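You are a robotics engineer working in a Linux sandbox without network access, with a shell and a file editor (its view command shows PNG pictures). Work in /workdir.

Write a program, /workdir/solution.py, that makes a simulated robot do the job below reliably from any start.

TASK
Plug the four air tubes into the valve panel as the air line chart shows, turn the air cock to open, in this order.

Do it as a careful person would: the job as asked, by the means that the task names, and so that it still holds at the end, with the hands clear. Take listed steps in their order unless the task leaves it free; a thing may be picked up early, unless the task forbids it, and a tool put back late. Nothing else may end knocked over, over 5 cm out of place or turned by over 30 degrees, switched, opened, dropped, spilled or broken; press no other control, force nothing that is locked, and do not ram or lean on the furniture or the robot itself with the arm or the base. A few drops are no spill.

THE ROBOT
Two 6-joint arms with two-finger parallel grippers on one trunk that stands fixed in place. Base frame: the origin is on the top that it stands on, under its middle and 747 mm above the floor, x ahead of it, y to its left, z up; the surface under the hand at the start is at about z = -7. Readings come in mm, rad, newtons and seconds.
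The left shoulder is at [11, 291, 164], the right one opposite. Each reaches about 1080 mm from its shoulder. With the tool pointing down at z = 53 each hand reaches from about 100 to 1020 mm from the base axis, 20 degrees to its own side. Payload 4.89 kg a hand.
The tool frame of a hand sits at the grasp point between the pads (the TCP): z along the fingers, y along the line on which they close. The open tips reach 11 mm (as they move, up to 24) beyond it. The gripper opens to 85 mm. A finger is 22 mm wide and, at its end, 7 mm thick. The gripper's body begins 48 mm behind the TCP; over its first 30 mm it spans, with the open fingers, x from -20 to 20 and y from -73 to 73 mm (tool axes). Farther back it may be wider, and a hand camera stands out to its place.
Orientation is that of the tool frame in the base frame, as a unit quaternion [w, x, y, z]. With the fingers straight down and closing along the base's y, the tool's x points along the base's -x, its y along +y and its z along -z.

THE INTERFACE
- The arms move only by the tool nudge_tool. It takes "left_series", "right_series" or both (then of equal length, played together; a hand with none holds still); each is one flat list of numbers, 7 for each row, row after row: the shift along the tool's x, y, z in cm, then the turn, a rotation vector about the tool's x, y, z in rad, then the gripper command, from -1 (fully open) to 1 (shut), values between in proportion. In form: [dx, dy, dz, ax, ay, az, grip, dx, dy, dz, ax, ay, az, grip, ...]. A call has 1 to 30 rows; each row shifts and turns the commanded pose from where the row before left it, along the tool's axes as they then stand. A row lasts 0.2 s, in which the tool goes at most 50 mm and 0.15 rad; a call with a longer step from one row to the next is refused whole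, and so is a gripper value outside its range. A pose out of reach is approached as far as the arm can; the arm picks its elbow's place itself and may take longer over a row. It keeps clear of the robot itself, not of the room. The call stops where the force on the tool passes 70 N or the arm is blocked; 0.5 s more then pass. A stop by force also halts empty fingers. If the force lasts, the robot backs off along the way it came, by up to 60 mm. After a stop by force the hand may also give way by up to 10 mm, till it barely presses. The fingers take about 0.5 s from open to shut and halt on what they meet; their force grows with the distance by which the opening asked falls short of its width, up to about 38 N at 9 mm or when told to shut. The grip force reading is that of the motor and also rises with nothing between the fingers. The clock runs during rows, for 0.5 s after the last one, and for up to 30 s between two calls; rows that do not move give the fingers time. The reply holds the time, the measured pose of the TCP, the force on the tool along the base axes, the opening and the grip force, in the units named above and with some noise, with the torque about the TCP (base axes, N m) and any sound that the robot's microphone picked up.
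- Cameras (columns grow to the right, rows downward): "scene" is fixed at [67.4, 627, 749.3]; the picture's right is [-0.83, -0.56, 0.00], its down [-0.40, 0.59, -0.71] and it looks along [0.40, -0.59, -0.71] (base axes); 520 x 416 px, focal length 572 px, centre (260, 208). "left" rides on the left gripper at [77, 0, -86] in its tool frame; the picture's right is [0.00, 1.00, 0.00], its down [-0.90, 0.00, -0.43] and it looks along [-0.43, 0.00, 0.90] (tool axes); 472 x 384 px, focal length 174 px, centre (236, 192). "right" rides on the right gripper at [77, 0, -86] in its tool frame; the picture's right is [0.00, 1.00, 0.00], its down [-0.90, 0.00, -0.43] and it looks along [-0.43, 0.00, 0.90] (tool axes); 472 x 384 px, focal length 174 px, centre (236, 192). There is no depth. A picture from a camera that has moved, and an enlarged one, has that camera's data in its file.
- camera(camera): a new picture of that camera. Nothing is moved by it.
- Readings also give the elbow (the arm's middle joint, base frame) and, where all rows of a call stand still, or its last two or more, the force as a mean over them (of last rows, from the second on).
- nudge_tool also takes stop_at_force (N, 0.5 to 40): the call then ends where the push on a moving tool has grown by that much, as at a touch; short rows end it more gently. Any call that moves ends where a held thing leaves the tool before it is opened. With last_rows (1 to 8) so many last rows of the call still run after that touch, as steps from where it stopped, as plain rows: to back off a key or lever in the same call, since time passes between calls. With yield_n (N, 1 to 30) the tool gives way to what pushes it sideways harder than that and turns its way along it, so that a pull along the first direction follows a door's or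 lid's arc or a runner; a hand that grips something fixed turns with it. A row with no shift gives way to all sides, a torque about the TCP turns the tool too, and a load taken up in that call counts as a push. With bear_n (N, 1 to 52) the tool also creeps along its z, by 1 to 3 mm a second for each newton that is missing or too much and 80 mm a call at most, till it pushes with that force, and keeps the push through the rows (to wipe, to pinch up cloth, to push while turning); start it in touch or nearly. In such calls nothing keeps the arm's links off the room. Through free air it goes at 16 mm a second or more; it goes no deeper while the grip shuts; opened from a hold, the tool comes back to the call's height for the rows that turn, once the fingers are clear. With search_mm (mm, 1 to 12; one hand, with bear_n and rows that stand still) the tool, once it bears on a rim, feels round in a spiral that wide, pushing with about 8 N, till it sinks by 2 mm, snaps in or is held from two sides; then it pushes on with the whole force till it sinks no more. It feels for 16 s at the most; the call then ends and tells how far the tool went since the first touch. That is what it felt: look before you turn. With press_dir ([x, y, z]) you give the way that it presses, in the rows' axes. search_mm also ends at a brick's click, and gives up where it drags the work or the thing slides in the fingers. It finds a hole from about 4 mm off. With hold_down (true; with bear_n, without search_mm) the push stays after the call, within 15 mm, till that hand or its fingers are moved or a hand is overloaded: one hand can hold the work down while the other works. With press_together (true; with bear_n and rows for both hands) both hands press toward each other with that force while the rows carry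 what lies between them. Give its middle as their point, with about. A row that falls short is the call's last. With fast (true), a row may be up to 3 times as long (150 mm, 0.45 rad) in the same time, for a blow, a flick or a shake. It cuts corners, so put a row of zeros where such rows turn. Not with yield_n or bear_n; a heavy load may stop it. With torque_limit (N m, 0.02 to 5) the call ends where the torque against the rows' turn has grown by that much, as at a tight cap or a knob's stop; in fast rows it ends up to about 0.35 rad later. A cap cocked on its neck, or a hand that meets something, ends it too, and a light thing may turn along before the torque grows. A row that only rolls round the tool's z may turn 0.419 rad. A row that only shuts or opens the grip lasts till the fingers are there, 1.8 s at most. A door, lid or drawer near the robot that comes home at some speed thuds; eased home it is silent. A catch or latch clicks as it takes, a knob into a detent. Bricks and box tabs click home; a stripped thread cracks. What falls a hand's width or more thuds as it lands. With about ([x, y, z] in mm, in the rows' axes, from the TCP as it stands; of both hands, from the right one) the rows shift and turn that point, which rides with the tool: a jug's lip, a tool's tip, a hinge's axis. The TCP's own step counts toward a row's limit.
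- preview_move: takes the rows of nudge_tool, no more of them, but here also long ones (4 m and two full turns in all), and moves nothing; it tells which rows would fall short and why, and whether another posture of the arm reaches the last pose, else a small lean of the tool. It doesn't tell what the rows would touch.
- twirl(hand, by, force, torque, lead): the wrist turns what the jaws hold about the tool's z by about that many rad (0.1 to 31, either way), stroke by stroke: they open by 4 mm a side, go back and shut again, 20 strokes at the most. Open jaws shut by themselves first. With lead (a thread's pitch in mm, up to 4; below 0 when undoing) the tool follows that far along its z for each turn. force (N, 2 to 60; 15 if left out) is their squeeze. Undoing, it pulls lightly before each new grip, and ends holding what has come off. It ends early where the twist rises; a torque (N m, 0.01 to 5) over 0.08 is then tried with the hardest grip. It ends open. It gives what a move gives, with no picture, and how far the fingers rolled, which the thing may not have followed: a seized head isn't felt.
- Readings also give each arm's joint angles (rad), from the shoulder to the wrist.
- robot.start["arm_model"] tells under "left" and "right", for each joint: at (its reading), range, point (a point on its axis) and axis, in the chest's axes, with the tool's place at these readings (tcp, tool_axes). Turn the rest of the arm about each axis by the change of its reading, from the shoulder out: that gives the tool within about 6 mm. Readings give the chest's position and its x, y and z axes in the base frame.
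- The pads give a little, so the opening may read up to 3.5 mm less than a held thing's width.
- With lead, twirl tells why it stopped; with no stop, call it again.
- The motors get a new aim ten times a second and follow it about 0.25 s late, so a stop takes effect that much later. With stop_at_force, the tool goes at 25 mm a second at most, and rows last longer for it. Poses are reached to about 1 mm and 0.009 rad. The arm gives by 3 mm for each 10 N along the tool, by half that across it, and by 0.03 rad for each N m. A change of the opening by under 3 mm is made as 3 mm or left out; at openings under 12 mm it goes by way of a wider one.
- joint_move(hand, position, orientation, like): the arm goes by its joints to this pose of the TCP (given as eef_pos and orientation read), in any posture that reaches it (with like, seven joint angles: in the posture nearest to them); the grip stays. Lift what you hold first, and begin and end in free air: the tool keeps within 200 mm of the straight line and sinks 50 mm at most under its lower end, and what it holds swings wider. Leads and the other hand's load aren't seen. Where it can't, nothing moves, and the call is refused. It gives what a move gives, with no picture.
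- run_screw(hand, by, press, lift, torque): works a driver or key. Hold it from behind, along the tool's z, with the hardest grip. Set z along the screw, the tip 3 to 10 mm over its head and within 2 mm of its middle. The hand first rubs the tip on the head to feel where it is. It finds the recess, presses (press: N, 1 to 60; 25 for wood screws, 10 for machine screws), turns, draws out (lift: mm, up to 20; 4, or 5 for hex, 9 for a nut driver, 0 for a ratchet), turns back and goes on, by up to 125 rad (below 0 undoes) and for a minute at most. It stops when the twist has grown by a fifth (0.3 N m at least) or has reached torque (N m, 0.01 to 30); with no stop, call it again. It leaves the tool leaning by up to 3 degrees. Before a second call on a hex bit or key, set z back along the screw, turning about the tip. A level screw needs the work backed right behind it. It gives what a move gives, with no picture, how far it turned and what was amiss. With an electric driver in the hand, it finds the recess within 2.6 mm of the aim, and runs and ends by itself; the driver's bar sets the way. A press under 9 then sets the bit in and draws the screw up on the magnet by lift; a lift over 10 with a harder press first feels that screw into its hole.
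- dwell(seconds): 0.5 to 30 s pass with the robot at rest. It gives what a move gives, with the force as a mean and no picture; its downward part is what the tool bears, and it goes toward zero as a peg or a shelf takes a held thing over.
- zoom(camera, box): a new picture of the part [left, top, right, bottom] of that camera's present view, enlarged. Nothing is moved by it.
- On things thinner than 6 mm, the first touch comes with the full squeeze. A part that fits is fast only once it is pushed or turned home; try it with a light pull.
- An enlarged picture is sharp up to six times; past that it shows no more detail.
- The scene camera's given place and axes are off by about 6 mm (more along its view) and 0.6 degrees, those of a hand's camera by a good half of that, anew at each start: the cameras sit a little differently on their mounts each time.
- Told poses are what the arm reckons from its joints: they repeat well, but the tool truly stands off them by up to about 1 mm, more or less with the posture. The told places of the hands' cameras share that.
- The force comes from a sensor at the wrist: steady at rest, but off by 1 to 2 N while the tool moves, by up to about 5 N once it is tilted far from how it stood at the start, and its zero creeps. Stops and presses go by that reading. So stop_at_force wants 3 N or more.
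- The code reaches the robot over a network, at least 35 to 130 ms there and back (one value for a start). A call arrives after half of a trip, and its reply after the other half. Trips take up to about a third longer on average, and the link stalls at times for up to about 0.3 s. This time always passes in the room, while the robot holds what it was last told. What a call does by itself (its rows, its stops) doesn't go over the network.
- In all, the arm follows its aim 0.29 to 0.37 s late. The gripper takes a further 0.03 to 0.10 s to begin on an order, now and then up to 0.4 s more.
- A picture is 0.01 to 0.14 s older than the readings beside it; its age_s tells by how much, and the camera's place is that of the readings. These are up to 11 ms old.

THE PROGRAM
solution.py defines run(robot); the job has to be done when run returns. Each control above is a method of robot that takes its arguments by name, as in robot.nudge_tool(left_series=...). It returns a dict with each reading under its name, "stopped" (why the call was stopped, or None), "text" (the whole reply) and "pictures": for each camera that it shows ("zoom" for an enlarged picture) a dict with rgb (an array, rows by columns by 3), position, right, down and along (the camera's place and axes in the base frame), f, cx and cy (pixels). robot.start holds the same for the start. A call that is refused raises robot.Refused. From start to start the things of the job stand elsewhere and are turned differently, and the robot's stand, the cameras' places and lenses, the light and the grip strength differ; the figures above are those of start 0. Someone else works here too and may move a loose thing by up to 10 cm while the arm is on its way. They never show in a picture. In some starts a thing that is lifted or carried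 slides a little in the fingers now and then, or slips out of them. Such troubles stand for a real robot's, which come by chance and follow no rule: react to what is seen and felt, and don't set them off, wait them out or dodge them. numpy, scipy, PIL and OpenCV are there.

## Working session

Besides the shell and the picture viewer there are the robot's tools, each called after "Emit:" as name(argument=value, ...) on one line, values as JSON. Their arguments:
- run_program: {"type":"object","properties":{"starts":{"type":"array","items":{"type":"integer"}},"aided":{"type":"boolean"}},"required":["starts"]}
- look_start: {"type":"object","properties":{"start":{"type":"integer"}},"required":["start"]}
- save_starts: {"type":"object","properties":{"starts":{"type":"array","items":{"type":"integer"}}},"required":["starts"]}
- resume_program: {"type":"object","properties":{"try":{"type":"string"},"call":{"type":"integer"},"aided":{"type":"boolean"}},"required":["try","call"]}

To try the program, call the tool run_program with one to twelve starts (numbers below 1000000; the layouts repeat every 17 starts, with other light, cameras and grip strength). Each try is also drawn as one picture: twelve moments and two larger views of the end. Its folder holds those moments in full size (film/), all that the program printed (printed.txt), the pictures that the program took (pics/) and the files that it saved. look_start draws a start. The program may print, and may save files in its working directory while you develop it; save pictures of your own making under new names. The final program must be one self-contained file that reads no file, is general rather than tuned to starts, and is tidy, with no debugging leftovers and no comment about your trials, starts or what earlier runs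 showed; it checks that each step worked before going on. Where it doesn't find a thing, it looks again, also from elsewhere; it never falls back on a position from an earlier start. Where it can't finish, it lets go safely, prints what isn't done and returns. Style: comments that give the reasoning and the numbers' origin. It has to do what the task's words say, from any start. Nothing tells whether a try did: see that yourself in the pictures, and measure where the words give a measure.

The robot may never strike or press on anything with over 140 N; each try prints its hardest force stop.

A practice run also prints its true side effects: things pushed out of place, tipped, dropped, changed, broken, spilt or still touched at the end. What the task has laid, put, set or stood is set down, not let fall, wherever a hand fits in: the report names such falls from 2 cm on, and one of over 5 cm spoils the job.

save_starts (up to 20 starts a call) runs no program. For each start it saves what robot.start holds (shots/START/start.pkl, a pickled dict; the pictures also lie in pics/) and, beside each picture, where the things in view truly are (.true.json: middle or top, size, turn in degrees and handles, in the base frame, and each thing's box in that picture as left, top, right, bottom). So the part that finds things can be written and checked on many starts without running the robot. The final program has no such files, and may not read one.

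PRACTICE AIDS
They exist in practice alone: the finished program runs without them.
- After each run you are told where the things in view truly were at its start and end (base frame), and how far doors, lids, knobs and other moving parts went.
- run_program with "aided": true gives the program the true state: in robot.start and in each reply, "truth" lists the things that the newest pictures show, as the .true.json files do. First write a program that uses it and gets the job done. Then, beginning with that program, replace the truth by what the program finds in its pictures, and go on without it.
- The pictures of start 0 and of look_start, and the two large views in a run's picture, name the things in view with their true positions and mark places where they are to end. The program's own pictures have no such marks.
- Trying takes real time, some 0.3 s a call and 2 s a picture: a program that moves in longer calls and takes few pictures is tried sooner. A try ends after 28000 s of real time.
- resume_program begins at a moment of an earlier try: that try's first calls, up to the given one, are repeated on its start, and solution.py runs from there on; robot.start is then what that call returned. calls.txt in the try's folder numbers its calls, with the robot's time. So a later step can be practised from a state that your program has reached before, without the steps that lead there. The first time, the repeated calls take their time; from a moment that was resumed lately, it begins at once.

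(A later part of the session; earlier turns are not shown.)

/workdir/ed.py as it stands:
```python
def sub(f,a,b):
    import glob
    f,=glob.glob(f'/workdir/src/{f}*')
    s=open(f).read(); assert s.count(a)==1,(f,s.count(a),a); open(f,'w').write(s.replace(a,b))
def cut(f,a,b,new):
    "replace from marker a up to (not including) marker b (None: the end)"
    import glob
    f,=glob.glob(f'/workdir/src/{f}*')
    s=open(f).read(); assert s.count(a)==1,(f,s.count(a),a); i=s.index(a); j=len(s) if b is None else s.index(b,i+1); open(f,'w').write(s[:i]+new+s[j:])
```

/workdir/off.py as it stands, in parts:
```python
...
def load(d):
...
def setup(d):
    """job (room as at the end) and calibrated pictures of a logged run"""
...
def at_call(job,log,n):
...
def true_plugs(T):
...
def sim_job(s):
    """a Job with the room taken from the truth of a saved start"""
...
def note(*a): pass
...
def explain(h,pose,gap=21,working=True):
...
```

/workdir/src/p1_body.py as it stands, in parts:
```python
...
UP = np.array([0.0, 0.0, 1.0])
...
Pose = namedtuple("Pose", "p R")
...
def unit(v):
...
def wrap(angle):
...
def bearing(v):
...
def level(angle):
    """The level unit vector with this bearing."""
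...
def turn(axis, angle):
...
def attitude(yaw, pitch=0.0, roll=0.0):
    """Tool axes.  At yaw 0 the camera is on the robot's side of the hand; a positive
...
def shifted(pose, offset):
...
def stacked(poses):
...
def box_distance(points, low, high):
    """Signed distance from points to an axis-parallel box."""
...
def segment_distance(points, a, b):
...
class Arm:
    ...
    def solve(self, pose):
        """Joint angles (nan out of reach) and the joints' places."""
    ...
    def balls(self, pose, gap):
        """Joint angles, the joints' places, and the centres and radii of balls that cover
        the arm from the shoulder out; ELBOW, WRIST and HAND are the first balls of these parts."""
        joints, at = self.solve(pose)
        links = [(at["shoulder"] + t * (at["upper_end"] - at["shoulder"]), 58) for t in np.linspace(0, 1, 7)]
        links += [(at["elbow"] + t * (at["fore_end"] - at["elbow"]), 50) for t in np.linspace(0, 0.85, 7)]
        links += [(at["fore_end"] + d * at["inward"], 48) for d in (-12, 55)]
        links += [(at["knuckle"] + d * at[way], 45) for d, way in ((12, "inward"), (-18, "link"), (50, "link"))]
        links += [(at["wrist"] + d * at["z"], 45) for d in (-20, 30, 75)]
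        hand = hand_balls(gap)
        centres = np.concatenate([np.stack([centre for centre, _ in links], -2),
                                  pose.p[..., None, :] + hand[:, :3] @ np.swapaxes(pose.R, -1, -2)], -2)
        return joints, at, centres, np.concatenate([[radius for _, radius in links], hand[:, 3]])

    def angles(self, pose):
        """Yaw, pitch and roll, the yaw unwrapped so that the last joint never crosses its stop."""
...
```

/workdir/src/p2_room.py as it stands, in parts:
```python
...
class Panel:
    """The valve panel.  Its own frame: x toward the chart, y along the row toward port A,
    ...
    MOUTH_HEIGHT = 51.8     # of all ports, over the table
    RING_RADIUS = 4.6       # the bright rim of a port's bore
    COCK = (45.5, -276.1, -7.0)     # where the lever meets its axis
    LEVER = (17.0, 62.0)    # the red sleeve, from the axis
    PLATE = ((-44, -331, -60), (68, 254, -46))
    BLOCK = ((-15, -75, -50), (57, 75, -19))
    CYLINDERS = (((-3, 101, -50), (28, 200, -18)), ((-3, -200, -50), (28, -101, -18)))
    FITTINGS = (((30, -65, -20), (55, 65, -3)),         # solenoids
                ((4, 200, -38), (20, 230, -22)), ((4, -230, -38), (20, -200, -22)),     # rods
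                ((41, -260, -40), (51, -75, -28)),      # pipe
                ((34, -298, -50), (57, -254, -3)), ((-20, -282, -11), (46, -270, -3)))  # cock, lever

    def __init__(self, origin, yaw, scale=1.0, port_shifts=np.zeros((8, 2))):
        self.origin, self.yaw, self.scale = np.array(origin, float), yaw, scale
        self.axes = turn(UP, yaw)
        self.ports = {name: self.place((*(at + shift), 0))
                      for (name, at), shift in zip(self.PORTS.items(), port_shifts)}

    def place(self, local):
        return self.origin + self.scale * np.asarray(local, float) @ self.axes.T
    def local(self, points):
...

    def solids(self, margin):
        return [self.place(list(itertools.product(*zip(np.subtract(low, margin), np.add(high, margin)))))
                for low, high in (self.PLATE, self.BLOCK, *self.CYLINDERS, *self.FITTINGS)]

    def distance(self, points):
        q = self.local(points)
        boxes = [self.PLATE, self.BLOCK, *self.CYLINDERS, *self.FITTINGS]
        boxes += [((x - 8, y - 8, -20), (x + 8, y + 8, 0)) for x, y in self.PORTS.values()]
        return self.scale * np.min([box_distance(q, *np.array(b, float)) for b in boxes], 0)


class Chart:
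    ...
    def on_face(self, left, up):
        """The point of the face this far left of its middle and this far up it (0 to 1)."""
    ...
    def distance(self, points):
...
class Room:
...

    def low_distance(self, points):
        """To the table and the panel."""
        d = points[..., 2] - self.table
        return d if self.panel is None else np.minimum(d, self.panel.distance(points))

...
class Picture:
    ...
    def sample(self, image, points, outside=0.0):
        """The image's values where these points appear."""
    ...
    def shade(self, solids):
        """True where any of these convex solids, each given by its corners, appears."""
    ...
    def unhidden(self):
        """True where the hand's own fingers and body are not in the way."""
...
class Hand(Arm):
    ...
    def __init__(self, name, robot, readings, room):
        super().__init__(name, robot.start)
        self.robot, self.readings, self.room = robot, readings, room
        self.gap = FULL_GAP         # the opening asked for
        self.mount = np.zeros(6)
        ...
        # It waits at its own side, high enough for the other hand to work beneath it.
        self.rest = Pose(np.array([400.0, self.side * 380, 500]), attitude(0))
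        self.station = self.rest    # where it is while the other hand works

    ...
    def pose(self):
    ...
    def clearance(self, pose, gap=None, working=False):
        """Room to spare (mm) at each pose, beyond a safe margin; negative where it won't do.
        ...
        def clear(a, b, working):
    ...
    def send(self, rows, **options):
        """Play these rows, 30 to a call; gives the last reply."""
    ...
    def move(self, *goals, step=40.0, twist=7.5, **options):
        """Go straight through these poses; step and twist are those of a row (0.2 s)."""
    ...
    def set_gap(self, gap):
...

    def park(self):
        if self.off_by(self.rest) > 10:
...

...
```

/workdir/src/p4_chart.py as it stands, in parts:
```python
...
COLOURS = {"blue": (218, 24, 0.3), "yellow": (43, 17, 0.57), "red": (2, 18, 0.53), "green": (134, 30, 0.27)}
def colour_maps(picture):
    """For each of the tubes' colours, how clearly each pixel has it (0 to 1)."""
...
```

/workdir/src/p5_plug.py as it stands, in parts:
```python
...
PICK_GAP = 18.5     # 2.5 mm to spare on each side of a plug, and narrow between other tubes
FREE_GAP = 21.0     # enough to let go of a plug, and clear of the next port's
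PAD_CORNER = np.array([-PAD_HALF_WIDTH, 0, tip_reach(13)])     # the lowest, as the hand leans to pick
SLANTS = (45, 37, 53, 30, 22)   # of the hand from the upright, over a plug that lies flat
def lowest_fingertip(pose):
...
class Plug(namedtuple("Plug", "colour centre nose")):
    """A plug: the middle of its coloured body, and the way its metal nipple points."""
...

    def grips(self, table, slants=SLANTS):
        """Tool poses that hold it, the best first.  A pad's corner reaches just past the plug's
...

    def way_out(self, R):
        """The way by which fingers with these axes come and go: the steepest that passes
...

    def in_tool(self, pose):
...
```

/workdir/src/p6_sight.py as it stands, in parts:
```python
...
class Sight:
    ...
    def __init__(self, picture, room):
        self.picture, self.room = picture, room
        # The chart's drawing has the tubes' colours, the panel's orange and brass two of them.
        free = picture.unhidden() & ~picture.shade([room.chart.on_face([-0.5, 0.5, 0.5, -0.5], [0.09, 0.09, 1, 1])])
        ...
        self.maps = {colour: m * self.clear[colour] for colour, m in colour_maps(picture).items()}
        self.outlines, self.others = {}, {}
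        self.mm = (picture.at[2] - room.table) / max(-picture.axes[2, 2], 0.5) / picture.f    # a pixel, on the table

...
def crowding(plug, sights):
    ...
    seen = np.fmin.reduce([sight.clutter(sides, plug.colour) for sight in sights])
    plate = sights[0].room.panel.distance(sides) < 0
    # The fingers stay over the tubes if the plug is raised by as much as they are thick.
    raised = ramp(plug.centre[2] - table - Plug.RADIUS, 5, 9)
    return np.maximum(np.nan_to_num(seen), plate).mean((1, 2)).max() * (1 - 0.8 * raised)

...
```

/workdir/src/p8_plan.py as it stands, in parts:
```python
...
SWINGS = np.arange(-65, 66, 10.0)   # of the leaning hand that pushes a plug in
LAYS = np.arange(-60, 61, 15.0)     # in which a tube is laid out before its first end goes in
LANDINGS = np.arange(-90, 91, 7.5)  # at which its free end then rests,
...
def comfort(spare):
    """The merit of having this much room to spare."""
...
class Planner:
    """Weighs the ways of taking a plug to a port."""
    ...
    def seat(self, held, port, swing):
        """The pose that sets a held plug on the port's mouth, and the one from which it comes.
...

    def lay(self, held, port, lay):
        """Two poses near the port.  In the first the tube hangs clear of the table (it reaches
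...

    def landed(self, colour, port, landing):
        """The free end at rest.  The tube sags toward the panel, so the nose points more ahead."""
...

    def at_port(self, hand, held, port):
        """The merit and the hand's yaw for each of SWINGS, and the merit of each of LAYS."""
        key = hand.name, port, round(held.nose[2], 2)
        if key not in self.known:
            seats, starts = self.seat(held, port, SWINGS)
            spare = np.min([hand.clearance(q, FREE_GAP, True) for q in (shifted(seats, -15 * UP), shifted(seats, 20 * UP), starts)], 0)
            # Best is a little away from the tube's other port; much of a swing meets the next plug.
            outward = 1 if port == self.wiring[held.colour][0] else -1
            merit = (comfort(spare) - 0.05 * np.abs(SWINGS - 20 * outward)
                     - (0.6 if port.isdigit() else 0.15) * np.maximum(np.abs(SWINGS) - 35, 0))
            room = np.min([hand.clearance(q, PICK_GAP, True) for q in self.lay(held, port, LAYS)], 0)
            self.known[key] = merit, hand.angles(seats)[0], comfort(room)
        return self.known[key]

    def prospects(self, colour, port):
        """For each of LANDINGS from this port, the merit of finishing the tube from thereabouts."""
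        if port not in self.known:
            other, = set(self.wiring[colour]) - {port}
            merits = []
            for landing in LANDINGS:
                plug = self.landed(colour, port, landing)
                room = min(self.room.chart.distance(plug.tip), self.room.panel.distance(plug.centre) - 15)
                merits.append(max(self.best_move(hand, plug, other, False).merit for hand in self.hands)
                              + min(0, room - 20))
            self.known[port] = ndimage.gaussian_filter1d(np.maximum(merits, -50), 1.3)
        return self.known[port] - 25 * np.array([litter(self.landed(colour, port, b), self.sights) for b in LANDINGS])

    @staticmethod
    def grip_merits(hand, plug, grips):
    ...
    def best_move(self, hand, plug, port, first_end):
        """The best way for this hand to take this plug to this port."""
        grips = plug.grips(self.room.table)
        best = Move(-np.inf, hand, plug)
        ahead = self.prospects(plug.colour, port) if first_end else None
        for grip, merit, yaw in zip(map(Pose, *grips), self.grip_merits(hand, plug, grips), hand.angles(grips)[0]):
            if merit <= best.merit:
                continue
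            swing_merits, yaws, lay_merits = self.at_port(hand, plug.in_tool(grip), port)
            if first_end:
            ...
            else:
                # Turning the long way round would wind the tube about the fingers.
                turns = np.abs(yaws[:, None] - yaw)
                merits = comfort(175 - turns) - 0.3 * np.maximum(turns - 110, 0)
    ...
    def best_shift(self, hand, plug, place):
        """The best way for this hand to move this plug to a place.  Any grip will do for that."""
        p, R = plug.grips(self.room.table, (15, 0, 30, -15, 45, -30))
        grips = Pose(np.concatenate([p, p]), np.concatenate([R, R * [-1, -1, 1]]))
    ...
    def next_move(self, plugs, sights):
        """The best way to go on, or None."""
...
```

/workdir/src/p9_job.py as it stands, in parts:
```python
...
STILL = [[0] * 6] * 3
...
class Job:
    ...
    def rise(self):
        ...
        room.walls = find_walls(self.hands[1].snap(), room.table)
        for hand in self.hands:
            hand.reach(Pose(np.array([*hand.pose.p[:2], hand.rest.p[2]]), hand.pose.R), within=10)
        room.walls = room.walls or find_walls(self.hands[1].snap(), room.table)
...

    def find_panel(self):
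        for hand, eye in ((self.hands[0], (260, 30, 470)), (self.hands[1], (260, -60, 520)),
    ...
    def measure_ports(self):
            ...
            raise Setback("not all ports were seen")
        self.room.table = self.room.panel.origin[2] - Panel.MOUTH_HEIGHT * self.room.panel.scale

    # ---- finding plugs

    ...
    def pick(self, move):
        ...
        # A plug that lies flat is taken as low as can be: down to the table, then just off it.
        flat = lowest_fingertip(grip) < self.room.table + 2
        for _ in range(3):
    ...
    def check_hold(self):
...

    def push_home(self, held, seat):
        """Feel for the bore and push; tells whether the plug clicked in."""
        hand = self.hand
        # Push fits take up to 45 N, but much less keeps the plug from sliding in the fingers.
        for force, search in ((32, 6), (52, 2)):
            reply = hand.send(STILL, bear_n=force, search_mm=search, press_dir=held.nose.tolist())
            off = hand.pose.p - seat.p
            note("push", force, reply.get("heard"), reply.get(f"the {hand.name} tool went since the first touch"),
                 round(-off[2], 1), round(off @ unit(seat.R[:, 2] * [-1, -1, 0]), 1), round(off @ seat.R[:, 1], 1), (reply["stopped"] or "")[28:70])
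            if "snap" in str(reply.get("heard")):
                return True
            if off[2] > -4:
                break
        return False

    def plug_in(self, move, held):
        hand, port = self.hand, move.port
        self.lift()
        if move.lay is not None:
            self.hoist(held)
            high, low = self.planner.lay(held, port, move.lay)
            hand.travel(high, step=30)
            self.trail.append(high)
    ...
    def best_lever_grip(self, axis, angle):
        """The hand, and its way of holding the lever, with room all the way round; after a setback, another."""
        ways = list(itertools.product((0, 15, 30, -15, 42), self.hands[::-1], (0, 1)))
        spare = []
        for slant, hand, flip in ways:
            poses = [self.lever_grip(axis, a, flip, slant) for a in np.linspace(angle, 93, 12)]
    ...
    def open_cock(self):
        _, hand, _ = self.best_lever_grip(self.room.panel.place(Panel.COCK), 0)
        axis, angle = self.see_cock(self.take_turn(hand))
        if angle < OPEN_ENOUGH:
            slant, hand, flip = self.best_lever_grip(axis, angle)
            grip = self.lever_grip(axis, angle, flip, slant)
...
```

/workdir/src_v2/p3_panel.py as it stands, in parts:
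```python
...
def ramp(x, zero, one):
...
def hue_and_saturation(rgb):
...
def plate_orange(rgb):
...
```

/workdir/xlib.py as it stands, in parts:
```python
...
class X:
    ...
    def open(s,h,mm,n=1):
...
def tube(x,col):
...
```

```bash
cd /workdir && cat > t_x.py <<'E'
from off import *
log,pics,job=setup('021_start7'); L=job.hands[0]
for i in (364,365,366): r=log[i][2]; print(i,r['text'][-300:].split('\n')[-1],r['left_joint angles']); at_call(job,log,i); print(L.pose.p,L.angles(L.pose),explain(L,L.pose,10))
E
python t_x.py; cat > t_land.py <<'E'
from off import *
for d in [d for a in sys.argv[1:] for d in sorted(glob.glob(f'runs/{a}*'))]:
    log,pics,job=setup(d); P=job.room.panel; N=[l.split() for l in open(d+'/notes.txt')]
    for k,w in enumerate(N):
        if w[1:2]==['next'] and w[9]!='None':
            hv=[int(u[0]) for u in N[k:k+6] if u[1]=='hover']
            if not hv: continue
            out=[]; port=P.ports[w[5]]
            for i in list(range(hv[0]-5,hv[0]+6))+[hv[0]+10]:
                if log[i][0]=='preview_move': continue
                T=[t for t in log[i][2].get('truth',[]) if t['name']==w[2]+' air tube']
                if not T: out.append('-'); continue
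                c=np.array(T[0]['corners']); e=c[np.linalg.norm(c-log[i][2][w[4]+'_eef_pos'],axis=1).argmax()] if i<hv[0]+4 else c[np.linalg.norm(c-port,axis=1).argmax()]
                out.append(f'{wrap(bearing(e-port)-P.yaw):4.0f}/{np.hypot(*(e-port)[:2]):3.0f}/{e[2]-job.room.table:3.0f}')
            print(d[-7:],w[2][0],w[4][0],w[5],f'{float(w[7]):4.0f}{float(w[9]):4.0f}:',*out)
E
python t_land.py 020 021
```

```text
364 chest axes: [[1.0, 0.0, 0.0], [0.0, 1.0, 0.0], [0.0, 0.0, 1.0]] [1.147, 0.485, 0.0, 1.749, 2.234, 1.574, -1.936]
[ 188.6 -188.6   56.9] [-1.76563298e+02  2.28976735e-01  6.86928373e-03] oth0_23:16
365 chest axes: [[1.0, 0.0, 0.0], [0.0, 1.0, 0.0], [0.0, 0.0, 1.0]] [1.15, 0.499, 0.0, 1.724, 2.218, 1.574, -1.77]
[ 189.3 -194.9   57. ] [-1.67255919e+02  1.52009895e-01 -3.28873476e-01] oth0_23:12
366 chest axes: [[1.0, 0.0, 0.0], [0.0, 1.0, 0.0], [0.0, 0.0, 1.0]] [1.15, 0.499, 0.0, 1.724, 2.218, 1.574, -1.77]
[ 189.3 -195.    57. ] [-1.67255919e+02  1.52009895e-01 -3.28873476e-01] oth0_23:12
_start1 y r 2  -25  45:   40/239/156   32/348/ 92   37/312/ 24   40/287/ 21   40/287/ 21   41/289/ 20   41/289/ 20   41/289/ 20   41/289/ 20   41/289/ 20
_start1 r l 3   35 -30:  -38/275/ 77  -25/354/106  -29/286/ 28  -30/275/ 24  -31/276/ 24  -31/276/ 24  -31/276/ 24  -31/276/ 24  -31/276/ 24
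_start1 b l 1   25 -30:  -19/270/ 72  -32/355/ 71  -27/294/ 27  -31/269/ 24  -31/268/ 23  -31/268/ 23  -31/268/ 23  -31/268/ 23  -31/268/ 23
_start1 g l B   25 -30:  -34/318/ 93  -40/350/ 99  -46/264/ 27  -49/261/ 26  -49/261/ 26  -50/261/ 24  -50/261/ 24  -50/261/ 24  -50/261/ 24  -50/261/ 24
start11 b l C    5 -45:  -46/247/174  -44/355/ 56  -52/299/ 27  -56/271/ 25  -57/271/ 23  -57/271/ 23  -57/271/ 23  -57/271/ 23  -57/271/ 23
start11 g l 4   15 -30:  -21/246/ 69  -32/362/ 98  -66/262/ 27  -67/265/ 27  -68/266/ 27  -68/266/ 27  -68/266/ 27  -68/266/ 27  -68/266/ 27
start11 y r 2  -35  30:   15/291/ 85   24/355/ 96   27/302/ 27   29/279/ 25   29/279/ 25   30/279/ 24   30/279/ 24   30/279/ 24   30/279/ 24   30/279/ 24
start11 r l 3   25 -30:  -24/250/ 66  -31/354/ 85  -27/295/ 28  -31/269/ 25  -32/265/ 25  -32/266/ 26  -32/266/ 25  -32/266/ 25  -32/266/ 25  -32/266/ 25
start16 y r 2  -25  45:   38/259/ 71   42/349/ 77   63/267/ 25   66/269/ 26   66/275/ 24   66/275/ 24   66/275/ 24   66/275/ 24   66/275/ 24
start16 g r 4  -25  30:   33/294/ 83   27/356/ 96   29/305/ 26   32/277/ 23   32/277/ 23   32/276/ 22   32/276/ 22   32/276/ 22   32/276/ 22   32/276/ 22
start16 b l 1   25 -30:  -41/295/ 84  -27/365/ 73  -60/267/ 23  -61/280/ 22  -61/288/ 18  -61/289/ 18  -61/288/ 18  -61/288/ 18  -61/288/ 18
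start16 r l 3   25 -30:  -40/235/ 70  -29/354/ 90  -36/297/ 26  -38/280/ 23  -38/285/ 21  -38/285/ 21  -39/286/ 20  -39/286/ 20  -39/286/ 20
_start6 g l B   35 -30:  -15/278/ 79  -29/362/ 93  -34/286/ 25  -37/270/ 23  -37/271/ 22  -37/271/ 22  -37/271/ 22  -37/271/ 22  -37/271/ 22
_start6 y r 2  -35  30:   27/268/ 72   32/357/ 92   63/250/ 25   67/262/ 26   67/263/ 26   67/274/ 23   67/274/ 23   66/279/ 23   66/286/ 21   66/286/ 21
_start6 b l 1   35 -30:  -43/278/ 76  -35/367/ 17  -59/256/ 24  -61/260/ 24  -61/260/ 24  -61/260/ 24  -61/260/ 24  -61/260/ 24  -61/260/ 24  -61/260/ 24
_start6 r l 3   35 -30:  -47/310/ 98  -36/457/ 15  -43/275/ 25  -45/272/ 23  -46/272/ 21  -46/272/ 21  -46/272/ 21  -46/272/ 21  -46/272/ 21
start10 b l 1   25 -30:  -15/303/ 94  -28/354/100  -34/297/ 27  -37/276/ 24  -37/276/ 23  -37/276/ 23  -37/276/ 23  -37/276/ 23  -37/276/ 23
start10 r l 3   25 -30:  -23/268/ 79  -31/355/ 97  -37/294/ 25  -40/274/ 23  -40/274/ 23  -40/274/ 22  -40/274/ 22  -40/274/ 22  -40/274/ 22  -40/274/ 22
start10 g r 4  -35  30:   32/264/136   32/337/ 51   55/257/ 24   59/262/ 25   59/262/ 25   59/273/ 23   59/273/ 23   59/273/ 23   59/273/ 23   59/273/ 23
start10 y l A  -65   0:    5/266/ 80   15/341/ 90   18/231/ 25   28/254/ 25   29/256/ 24   32/265/ 21   32/265/ 21   32/265/ 21   32/265/ 21   32/265/ 21
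start13 r r D  -35  30:   37/286/ 83   29/355/ 96   36/283/ 26   39/271/ 24   40/273/ 24   40/273/ 24   40/273/ 24   40/273/ 24   40/273/ 24
start13 b r C  -35  30:   22/300/ 86   39/362/ 95   44/271/ 27   47/267/ 26   47/267/ 26   47/267/ 25   47/267/ 25   47/267/ 25   47/267/ 25   47/267/ 25
start13 g l B   35 -30:  -32/285/ 77  -28/352/ 70  -57/258/ 22  -61/266/ 21  -61/269/ 19  -61/269/ 19  -61/269/ 19  -61/269/ 19  -61/269/ 19
start13 y r 2  -25  45:   51/349/107   46/459/  9   98/226/ 26   97/257/ 29   97/259/ 28   95/267/ 25   95/267/ 25   95/267/ 25   95/267/ 25   95/267/ 25
start15 b l C    5 -45:  -46/339/106  -52/342/ 86  -47/307/ 32  -48/278/ 31  -49/277/ 30  -49/277/ 30  -49/277/ 30  -49/277/ 30  -49/277/ 30
start15 g r 4  -25  30:   30/284/ 81   36/352/ 85   31/296/ 29   32/280/ 26   33/278/ 24   33/278/ 24   33/278/ 24   33/278/ 24   33/278/ 24
start15 r l D    5 -60:  -68/347/113  -56/333/ 52  -51/271/ 30  -52/264/ 25  -52/264/ 25  -52/265/ 25  -52/265/ 25  -52/265/ 25  -52/265/ 25  -52/265/ 25
start15 y r 2  -25  45:   50/256/ 80   50/362/ 95   65/257/ 26   67/261/ 28   67/261/ 28   67/267/ 26   67/267/ 27   67/267/ 27   67/267/ 27   67/267/ 27
_start7 b r C  -25  45:   58/266/ 77   46/356/ 97   52/279/ 25   55/275/ 23   55/275/ 23   55/275/ 23   55/275/ 23   55/275/ 23   55/275/ 23   55/275/ 23
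_start7 y r 2  -25  45:   39/257/ 65   43/357/ 74   56/267/ 25   58/267/ 25   58/274/ 25   57/275/ 24   60/272/ 23  -38/231/380
_start7 y r 2  -25  45:   45/259/ 97   42/349/ 70   55/275/ 25   57/273/ 24   57/273/ 24   57/275/ 23   57/275/ 23   57/275/ 23   57/275/ 23   57/275/ 23
_start7 r r D  -25  45:   33/287/ 82   45/356/ 80   43/291/ 25   42/282/ 22   42/282/ 22   42/282/ 22   42/282/ 22   42/282/ 22   42/282/ 22
_start7 g l B   25 -45:  -42/280/ 75  -45/360/101  -77/249/ 25  -80/266/ 27  -80/271/ 26  -80/272/ 26  -80/272/ 26  -80/272/ 26  -80/272/ 26
```

```bash
cd /workdir && cat > t_x.py <<'E'
from off import *
log,pics,job=setup('021_start7'); L,R=job.hands
for i in (365,): r=log[i][2]; print(i,[l for l in r['text'].split('\n') if not l.startswith(('left_','right_','chest'))])
at_call(job,log,365); _,at,P,r=L.balls(L.pose,10); _,ao,_,_=R.balls(R.pose,85)
for k,a,b in (('upper',ao['shoulder'],ao['upper_end']),('sh',ao['shoulder'],R.base)):
    d=segment_distance(P,a,b)-r; print(k,d.argmin(),d.min())
for d in sorted(glob.glob('runs/02*')):
    log=pickle.load(open(d+'/log.pkl','rb'))
    for i,(n,k,r) in enumerate(log):
        if 'fall short' in r['text'] or 'out of reach' in r['text']: print(d,i,n,[l[:230] for l in r['text'].split('\n') if 'short' in l or 'reach' in l])
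E
python t_x.py
```

```text
365 ['time_s: 608.3', 'left hand out of reach, approached as far as the arm can: row 4 (row 4: the arm would meet the other arm; short by 3.0 mm and 0.07 rad)', "left joints allow a turn about the tool's z of: [0.698, 0.0]"]
upper 23 97.54624098167443
sh 23 97.54624098167443
runs/021_start7 365 nudge_tool ['left hand out of reach, approached as far as the arm can: row 4 (row 4: the arm would meet the other arm; short by 3.0 mm and 0.07 rad)']
runs/021_start7 366 nudge_tool ['left hand out of reach, approached as far as the arm can: row 1 (row 1: the arm would meet the other arm; short by 6.0 mm and 0.122 rad)']
```

```bash
cd /workdir && cat > t_x.py <<'E'
from off import *
for d in sorted(glob.glob('runs/02*')):
    log,pics,job=setup(d); room=job.room
    calls=[int(l.split()[0]) for l in open(d+'/notes.txt') if l.split()[1:2]==['seen']]
    for name in('left','right'):
        out={k:[] for k in('plate','red','yellow')}
        for c in calls[:6]:
            for p in [p for p in pics if p.call<=c][-4:]:
                if p.name!=name: continue
                h,s,v=hue_and_saturation(p.rgb); h=wrap(h); so=room.panel.solids(3)
                m=p.shade(room.panel.solids(-3)[:1])&~p.shade(so[1:])&(s>.55); out['plate']+=list(h[m][::20])
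                for q in true_plugs(p.truth):
                    if q.colour in out and q.centre[2]<20: out[q.colour]+=list(p.sample(h,q.centre+np.outer([-5,0,5],q.nose),np.nan))
        if out['plate']: print(d[5:],name,*[f'{k} {np.nanpercentile(x,[5,50,95]).round()}' for k,x in out.items() if x])
E
python t_x.py
```

```text
020_start1 left plate [12. 14. 16.] red [ 8.  9. 10.]
020_start1 right plate [12. 14. 16.] red [8. 8. 9.] yellow [40. 41. 42.]
020_start11 left plate [19. 19. 20.] red [7. 8. 9.] yellow [42. 44. 49.]
020_start11 right plate [20. 21. 22.] red [ 7.  8. 33.] yellow [45. 48. 49.]
020_start16 left plate [17. 20. 21.] red [7. 8. 9.]
020_start16 right plate [16. 20. 21.] red [7. 8. 9.] yellow [48. 50. 50.]
020_start6 left plate [13. 15. 16.] red [5. 6. 7.] yellow [43. 44. 45.]
020_start6 right plate [11. 13. 15.] red [3. 4. 5.] yellow [44. 45. 46.]
021_start10 left plate [16. 17. 19.] red [ 8.  9. 10.] yellow [48. 49. 49.]
021_start10 right plate [16. 18. 19.] red [8. 9. 9.] yellow [49. 50. 51.]
021_start13 left plate [10. 12. 13.] yellow [43. 46. 46.]
021_start13 right plate [10. 12. 13.] red [3. 4. 5.] yellow [41. 43. 44.]
021_start15 left plate [16. 18. 19.] red [ 8.  9. 10.] yellow [45. 46. 77.]
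021_start15 right plate [16. 17. 18.] red [7. 9. 9.] yellow [45. 46. 47.]
021_start7 left plate [ 9. 11. 13.] red [-0.  1.  1.] yellow [43. 44. 45.]
021_start7 right plate [10. 12. 13.] red [-0.  1.  2.] yellow [41. 43. 44.]
```

```bash
cd /workdir && python - <<'E'
from ed import *
cut('p6','        # The chart\'s drawing has','        self.outlines, self.others','''        # The chart's drawing and the seated plugs have the tubes' colours too, the cock and its pipe two of them.
        free = picture.unhidden() & ~picture.shade(
            [room.chart.on_face([-0.5, 0.5, 0.5, -0.5], [0.09, 0.09, 1, 1])]
            + [room.panel.ports[port] + list(itertools.product((-8, 8), (-8, 8), (0, 28))) for port in room.seated])
        self.clear = dict.fromkeys(COLOURS, free)
        self.clear["red"] = self.clear["yellow"] = free & ~picture.shade(room.panel.solids(Panel.SUPPLY, 1.5))
        self.maps = {colour: m * self.clear[colour] for colour, m in colour_maps(picture).items()}
        # The plate's orange lies between red and yellow, 5 to 13 degrees of hue from red.
        hue, plate = wrap(hue_and_saturation(picture.rgb)[0]), picture.shade(room.panel.solids([Panel.PLATE, *Panel.FITTINGS], 1.5))
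        if plate.any():
            hue -= np.median(np.append(hue[plate & (plate_orange(picture.rgb) > 0.5)], 15))
            self.maps["red"][plate] *= ramp(hue[plate], -3, -5.5)
            self.maps["yellow"][plate] *= ramp(hue[plate], 12, 18)
''')
sub('p2','''((4, -230, -38), (20, -200, -22)),     # rods
                ((41, -260, -40), (51, -75, -28)),      # pipe
                ((34, -298, -50), (57, -254, -3)), ((-20, -282, -11), (46, -270, -3)))  # cock, lever
''','''((4, -230, -38), (20, -200, -22)))     # rods
    SUPPLY = (((41, -260, -40), (51, -75, -28)),        # pipe
              ((34, -298, -50), (57, -254, -3)), ((-20, -282, -11), (46, -270, -3)))    # cock, lever
''')
sub('p2','def solids(self, margin):','def solids(self, boxes, margin):')
sub('p2','for low, high in (self.PLATE, self.BLOCK, *self.CYLINDERS, *self.FITTINGS)]','for low, high in boxes]')
sub('p2','boxes = [self.PLATE, self.BLOCK, *self.CYLINDERS, *self.FITTINGS]','boxes = [self.PLATE, self.BLOCK, *self.CYLINDERS, *self.FITTINGS, *self.SUPPLY]')
sub('p2','''    def low_distance(''','''    def floor(self, point):
        """The height of what fingers meet beside a plug at this point: the table, or the panel's plate."""
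        low, high = np.array(Panel.PLATE, float)
        on_plate = box_distance(self.panel.local(point)[:2], low[:2], high[:2]) < 22
        return self.panel.place(high)[2] if on_plate else self.table

    def low_distance(''')
sub('p1','''        links = [(at["shoulder"] + t * (at["upper_end"] - at["shoulder"]), 58) for t in np.linspace(0, 1, 7)]
''','''        links = [(at["shoulder"] + t / 6 * (at["upper_end"] - at["shoulder"]), 58 if t else 80) for t in range(7)]
''')
cut('p5','    def grips(','    def way_out','''    def grips(self, floor, slants=SLANTS):
        """Tool poses that hold it, the best first, and how much too high the floor keeps each.
        A pad's corner reaches just past the plug's underside, and so far behind its middle
        that the fingers end 3 mm short of the port's collet."""
        poses, raised = [], []
        for spin, slant in itertools.product((0, 20, -20, 40, -40, 65, -65), slants):
            R = turn(self.nose, spin) @ attitude(bearing(self.nose) + 180, slant - self.tilt)
            back = np.interp(slant, (22, 30, 37, 45, 53), (12.4, 11, 8.6, 4.5, 1.5))
            p = self.centre - back * self.nose + 6.5 * np.cross(self.nose, R[:, 1]) - R @ PAD_CORNER
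            sunk = max(floor + 0.7 - lowest_fingertip(Pose(p, R)), 0)
            # Only a plug that stands up off the floor can be taken from aside.
            if spin == 0 or sunk < 1:
                poses.append(Pose(p + sunk * UP, R))
                raised.append(sunk)
        return stacked(poses), np.array(raised)

''')
sub('p6','''    plate = sights[0].room.panel.distance(sides) < 0
''','')
sub('p6','np.maximum(np.nan_to_num(seen), plate).mean','np.nan_to_num(seen).mean')
# planner
sub('p8','''        grips = plug.grips(self.room.table)
''','''        grips, raised = plug.grips(self.room.floor(plug.centre))
        grip_merits = self.grip_merits(hand, plug, grips) + comfort(5 * (3.5 - raised))
''')
sub('p8','zip(map(Pose, *grips), self.grip_merits(hand, plug, grips), hand','zip(map(Pose, *grips), grip_merits, hand')
sub('p8','p, R = plug.grips(self.room.table, (15,','(p, R), _ = plug.grips(self.room.floor(plug.centre), (15,')
cut('p8','    def lay(','    def landed','''    def lay(self, held, port, swing, lay):
        """Two poses near the port, the plug tipped toward the lay.  In the first the tube hangs clear
        of the table (it reaches 260 down and 170 aside); on the way down to the second its free end
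        is laid out.  The hand is already turned to its swing, for turning it later would sweep the tube round."""
        panel = self.room.panel
        swing, lay = np.broadcast_arrays(swing, lay)
        R = turn(level(panel.yaw + lay + 90), 32) @ self.seat(held, port, swing)[0].R
        at = (panel.ports[port] + 110 * level(panel.yaw + lay)) * [1, 1, 0] - R @ held.tip
        return [Pose(at + (self.room.table + z) * UP, R) for z in (310, 110)]

''')
cut('p8','    def at_port(','    def prospects','''    def at_port(self, hand, held, port):
        """The merit and the hand's yaw for each of SWINGS."""
        key = hand.name, port, round(held.nose[2], 2)
        if key not in self.known:
            seats, starts = self.seat(held, port, SWINGS)
            spare = np.min([hand.clearance(q, FREE_GAP, True)
                            for q in (shifted(seats, -15 * UP), shifted(seats, 20 * UP), starts)], 0)
            # Best is a little away from the tube's other port; much of a swing meets the next plug.
            outward = 1 if port == self.wiring[held.colour][0] else -1
            merit = (comfort(spare) - 0.05 * np.abs(SWINGS - 20 * outward)
                     - (0.6 if port.isdigit() else 0.15) * np.maximum(np.abs(SWINGS) - 35, 0))
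            self.known[key] = merit, hand.angles(seats)[0]
        return self.known[key]

    def lay_merits(self, hand, held, port):
        """The merit of each of LAYS for each of SWINGS.  The hand has to lean well beside the tube."""
        key = "lay", hand.name, port, round(held.nose[2], 2)
        if key not in self.known:
            swing, lay = (a.ravel() for a in np.meshgrid(SWINGS, LAYS, indexing="ij"))
            poses = self.lay(held, port, swing, lay)
            spare = np.min([hand.clearance(q, PICK_GAP, True) for q in poses], 0)
            turns = hand.angles(poses[1])[0] - np.repeat(self.at_port(hand, held, port)[1], len(LAYS))
            aside = np.abs(swing - lay)
            merit = comfort(np.min([spare, 90 - np.abs(turns), aside - 35], 0)) - 0.05 * np.abs(aside - 70)
            self.known[key] = merit.reshape(len(SWINGS), len(LAYS))
        return self.known[key]

''')
cut('p8','            swing_merits, yaws, lay_merits =','            else:\n                # Turning the long','''            held = plug.in_tool(grip)
            swing_merits, yaws = self.at_port(hand, held, port)
            if first_end:
                merits = self.lay_merits(hand, held, port) + np.interp(LAYS, LANDINGS, ahead)
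''')
sub('p8','np.maximum(merits, -50), 1.3)','np.maximum(merits, -50), 2)')
sub('p9','self.planner.lay(held, port, move.lay)','self.planner.lay(held, port, move.swing, move.lay)')
sub('p9','lowest_fingertip(grip) < self.room.table + 2','lowest_fingertip(grip) < self.room.floor(plug.centre) + 2')
cut('p9','    def push_home','    def plug_in','''    def push_home(self, held, seat):
        """Feel for the bore and push; tells whether the plug clicked in."""
        hand = self.hand
        # Push fits take up to 45 N, but much less keeps the plug from sliding in the fingers.
        for force, search in ((32, 6), (52, 2), (52, 2)):
            if seat.p[2] - hand.pose.p[2] > Plug.NIPPLE:
                # It has slid, and the fingers stand on the collet.  The bore holds it while they grip anew.
                hand.set_gap(PICK_GAP)
                hand.move(shifted(seat, -7 * UP))
                hand.set_gap(0)
                self.check_hold()
            reply = hand.send(STILL, bear_n=force, search_mm=search, press_dir=held.nose.tolist())
            off = hand.pose.p - seat.p
            note("push", force, reply.get("heard"), reply.get(f"the {hand.name} tool went since the first touch"),
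                 round(-off[2], 1), round(off @ unit(seat.R[:, 2] * [-1, -1, 0]), 1), round(off @ seat.R[:, 1], 1), (reply["stopped"] or "")[28:70])
            if "snap" in str(reply.get("heard")):
                return True
            if not 4 < -off[2] < 21 or np.hypot(*off[:2]) > 7:     # still on the rim, or beside it
                break
        return False

''')
cut('p9','''        for hand in self.hands:
            while hand.clearance''','    def find_panel','''        self.settle()

    def settle(self):
        for hand in (self.hand, self.hand.other):
            hand.choose_rest()
            hand.park()

''')
sub('p9','''        self.room.table = self.room.panel.origin[2] - Panel.MOUTH_HEIGHT * self.room.panel.scale
''','''        self.room.table = self.room.panel.origin[2] - Panel.MOUTH_HEIGHT * self.room.panel.scale
        self.settle()
''')
sub('p2','''    def park(self):''','''    def choose_rest(self):
        """As far out as the walls allow.  The shoulder turns with the arm, and must not stand over the ports."""
        rests = stacked([Pose(np.array([x, self.side * y, 530]), attitude(0))
                         for x, y in np.linspace((400, 380), (480, 180), 11)])
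        spare = self.clearance(rests) - 5
        if self.room.panel:
            _, at = self.solve(rests)
            row = (self.room.panel.place((6, y, 0)) * [1, 1, 0] for y in (-210, 210))
            housing = (at["shoulder"] + np.multiply.outer([-40, 30], at["inward"])) * [1, 1, 0]
            spare = np.minimum(spare, segment_distance(housing, *row).min(0) - 90)
        best = np.argmax(np.minimum(spare, 0))
        self.rest = self.station = Pose(rests.p[best], rests.R[best])

    def park(self):''')
sub('p2','self.side * 380, 500]','self.side * 380, 530]')
sub('p9','''        ways = list(itertools.product((0, 15, 30, -15, 42), self.hands[::-1], (0, 1)))
        spare = []
        for slant, hand, flip in ways:''','''        ways = list(itertools.product(self.hands[::-1], (0, 15, 30, -15, 42), (0, 1)))
        spare = []
        for hand, slant, flip in ways:''')
sub('p9','_, hand, _ = self.best_lever_grip','hand, _, _ = self.best_lever_grip')
sub('p9','slant, hand, flip = self.best_lever_grip','hand, slant, flip = self.best_lever_grip')
E
cat > t_plan.py <<'E'
from off import *
import off,time
off.litter=lambda *a:0; off.crowding=lambda *a:0
for s in map(int,sys.argv[1:] or range(17)):
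    job,plugs=sim_job(s); room=job.room; t=time.time()
    for hand in job.hands: hand.choose_rest()
    P=Planner(room,job.hands,job.wiring); out=[]
    for c in COLOURS:
        x=P.next_move([p for p in plugs if p.colour==c],[])
        if not x: out.append(f'{c[0]} NONE({sum(p.colour==c for p in plugs)})'); continue
        out.append(f'{c[0]}{x.hand.name[0].upper()}{x.port} {x.merit:4.0f} '+(f'sw{x.swing:4.0f} lay{x.lay:4.0f}' if x.port else str(room.panel.local(x.place.centre).round())))
    print(f'{s:2d} rest {[round(h.rest.p[1]) for h in job.hands]}',' | '.join(out))
E
python t_plan.py; python t_surv.py 020 021
```

```text
 0 rest [380, -380] bLC   -3 sw  15 lay -60 | yR2   -1 sw -25 lay  45 | rLD   -4 sw  35 lay -45 | gR4   -2 sw -25 lay  45
 1 rest [380, -380] bL1   -2 sw  25 lay -45 | yR2   -1 sw -25 lay  45 | rL3   -2 sw  25 lay -45 | gLB   -5 sw  35 lay -45
 2 rest [380, -380] bLC   -2 sw   5 lay -60 | yR2   -2 sw -15 lay  60 | rLD   -3 sw  25 lay -45 | gR4   -4 sw -25 lay  45
 3 rest [300, -380] bLC   -2 sw  -5 lay -60 | yR2   -3 sw -35 lay  45 | rL3   -2 sw  25 lay -45 | gR4   -3 sw -25 lay  45
 4 rest [380, -300] bL1   -2 sw  25 lay -45 | yR2   -2 sw -35 lay  45 | rRD   -2 sw -25 lay  45 | gR4   -2 sw -25 lay  45
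 5 rest [380, -380] bL1   -3 sw  25 lay -45 | yR2   -1 sw -15 lay  60 | rL3   -3 sw  25 lay -45 | gR4   -3 sw -25 lay  45
 6 rest [340, -380] bL1   -3 sw  25 lay -45 | yR2   -1 sw -25 lay  45 | rRD   -2 sw -25 lay  45 | gR4   -2 sw -25 lay  45
 7 rest [320, -300] bLC   -2 sw   5 lay -60 | yR2   -4 sw -25 lay  60 | rLD   -3 sw   5 lay -45 | gR4   -6 sw -25 lay  45
 8 rest [380, -360] bLC   -3 sw  15 lay -60 | yR2   -1 sw -25 lay  45 | rLD   -3 sw  25 lay -45 | gR4   -3 sw -25 lay  45
 9 rest [320, -380] bLC   -2 sw   5 lay -60 | yR2   -3 sw -25 lay  60 | rLD   -3 sw  25 lay -45 | gR4   -4 sw -25 lay  45
10 rest [180, -300] bL1   -1 sw  25 lay -30 | yL2   -4 sw   5 lay -45 | rL3   -2 sw  25 lay -45 | gLB   -3 sw  15 lay -45
11 rest [380, -380] bLC   -2 sw -15 lay -60 | yL2   -7 sw  25 lay -45 | rLD   -2 sw  -5 lay -60 | gR4   -4 sw -25 lay  45
12 rest [340, -300] bLC   -4 sw  15 lay -60 | yR2   -4 sw -35 lay  45 | rLD   -2 sw   5 lay -60 | gR4   -4 sw -25 lay  45
13 rest [380, -300] bRC   -1 sw -25 lay  45 | yR2   -2 sw -35 lay  30 | rRD   -1 sw -25 lay  45 | gR4   -1 sw -35 lay  30
14 rest [380, -380] bR1   -2 sw  -5 lay  60 | yR2   -1 sw -15 lay  60 | rL3   -2 sw  25 lay -45 | gR4   -2 sw -25 lay  45
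15 rest [240, -380] bLC   -4 sw  15 lay -60 | yL2   -7 sw  15 lay -45 | rLD   -2 sw  15 lay -60 | gR4   -6 sw -25 lay  45
16 rest [380, -360] bL1   -2 sw  25 lay -45 | yR2   -2 sw -25 lay  45 | rLNone  -25 [143. 101. -44.] | gR4   -2 sw -25 lay  45
322 missed 19 fit pct [0.81 0.92 0.98] ang [ 4. 10. 26.] pos [2.5 4.8 5.9] false 14 t 115
T 020_start1 270 green [192.0, -86.0, -38.0] 0.87 49.17 10.22
T 020_start11 54 blue [104.0, 249.0, -46.0] 0 0 0
T 020_start11 54 green [192.0, 248.0, -46.0] 0 0 0
T 020_start11 203 yellow [1.0, 323.0, -40.0] 0 0 0
T 020_start11 235 yellow [1.0, 322.0, -40.0] 0 0 0
T 020_start11 261 yellow [1.0, 322.0, -40.0] 0 0 0
T 020_start11 269 yellow [1.0, 322.0, -40.0] 0 0 0
T 020_start11 277 yellow [1.0, 322.0, -40.0] 0 0 0
F 020_start16 54 blue [106.0, -137.0, -1.0] 0.84 2.0 2.0
F 020_start16 84 blue [105.0, -139.0, -5.0] 0.82 2.0 2.0
F 020_start16 111 blue [105.0, -141.0, -6.0] 0.81 2.0 2.0
F 020_start16 145 blue [106.0, -146.0, -15.0] 0.77 2.0 2.0
F 020_start16 145 green [58.0, 11.0, 111.0] 0.77 1.0 1.0
T 020_start16 145 red [79.0, 112.0, -47.0] 0 0 0
F 020_start16 173 blue [105.0, -140.0, -5.0] 0.85 2.0 2.0
T 020_start16 204 blue [154.0, -218.0, -41.0] 0.79 57.35 2.12
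F 020_start16 285 red [-5.0, -94.0, -42.0] 0.77 1.0 1.0
F 020_start6 149 green [-32.0, 22.0, -42.0] 0.82 1.0 1.0
T 021_start10 54 red [134.0, 280.0, -46.0] 0.81 44.47 4.1
T 021_start10 86 green [291.0, -176.0, -45.0] 0 0 0
T 021_start10 110 yellow [145.0, -196.0, -46.0] 0 0 0
T 021_start10 110 green [291.0, -176.0, -45.0] 0 0 0
T 021_start10 110 red [203.0, -119.0, -46.0] 0 0 0
T 021_start10 308 yellow [302.0, 397.0, -42.0] 0 0 0
F 021_start13 84 red [18.0, -95.0, -11.0] 0.74 1.0 1.0
T 021_start13 260 yellow [-30.0, 305.0, -37.0] 0 0 0
T 021_start13 264 yellow [-30.0, 305.0, -37.0] 0 0 0
F 021_start13 264 yellow [-17.0, 51.0, -41.0] 0.98 0.0 1.0
T 021_start13 272 yellow [-30.0, 305.0, -37.0] 0 0 0
F 021_start13 272 yellow [-53.0, 29.0, -49.0] 0.93 0.0 1.0
T 021_start15 54 yellow [146.0, -330.0, -47.0] 0 0 0
F 021_start15 86 blue [-14.0, -118.0, -45.0] 0.88 1.0 1.0
T 021_start15 143 yellow [193.0, 75.0, -47.0] 0 0 0
F 021_start15 143 yellow [195.0, 68.0, -35.0] 0.84 1.0 2.0
T 021_start15 205 yellow [145.0, -330.0, -47.0] 0 0 0
F 021_start7 85 blue [-15.0, -117.0, -46.0] 0.89 1.0 1.0
```

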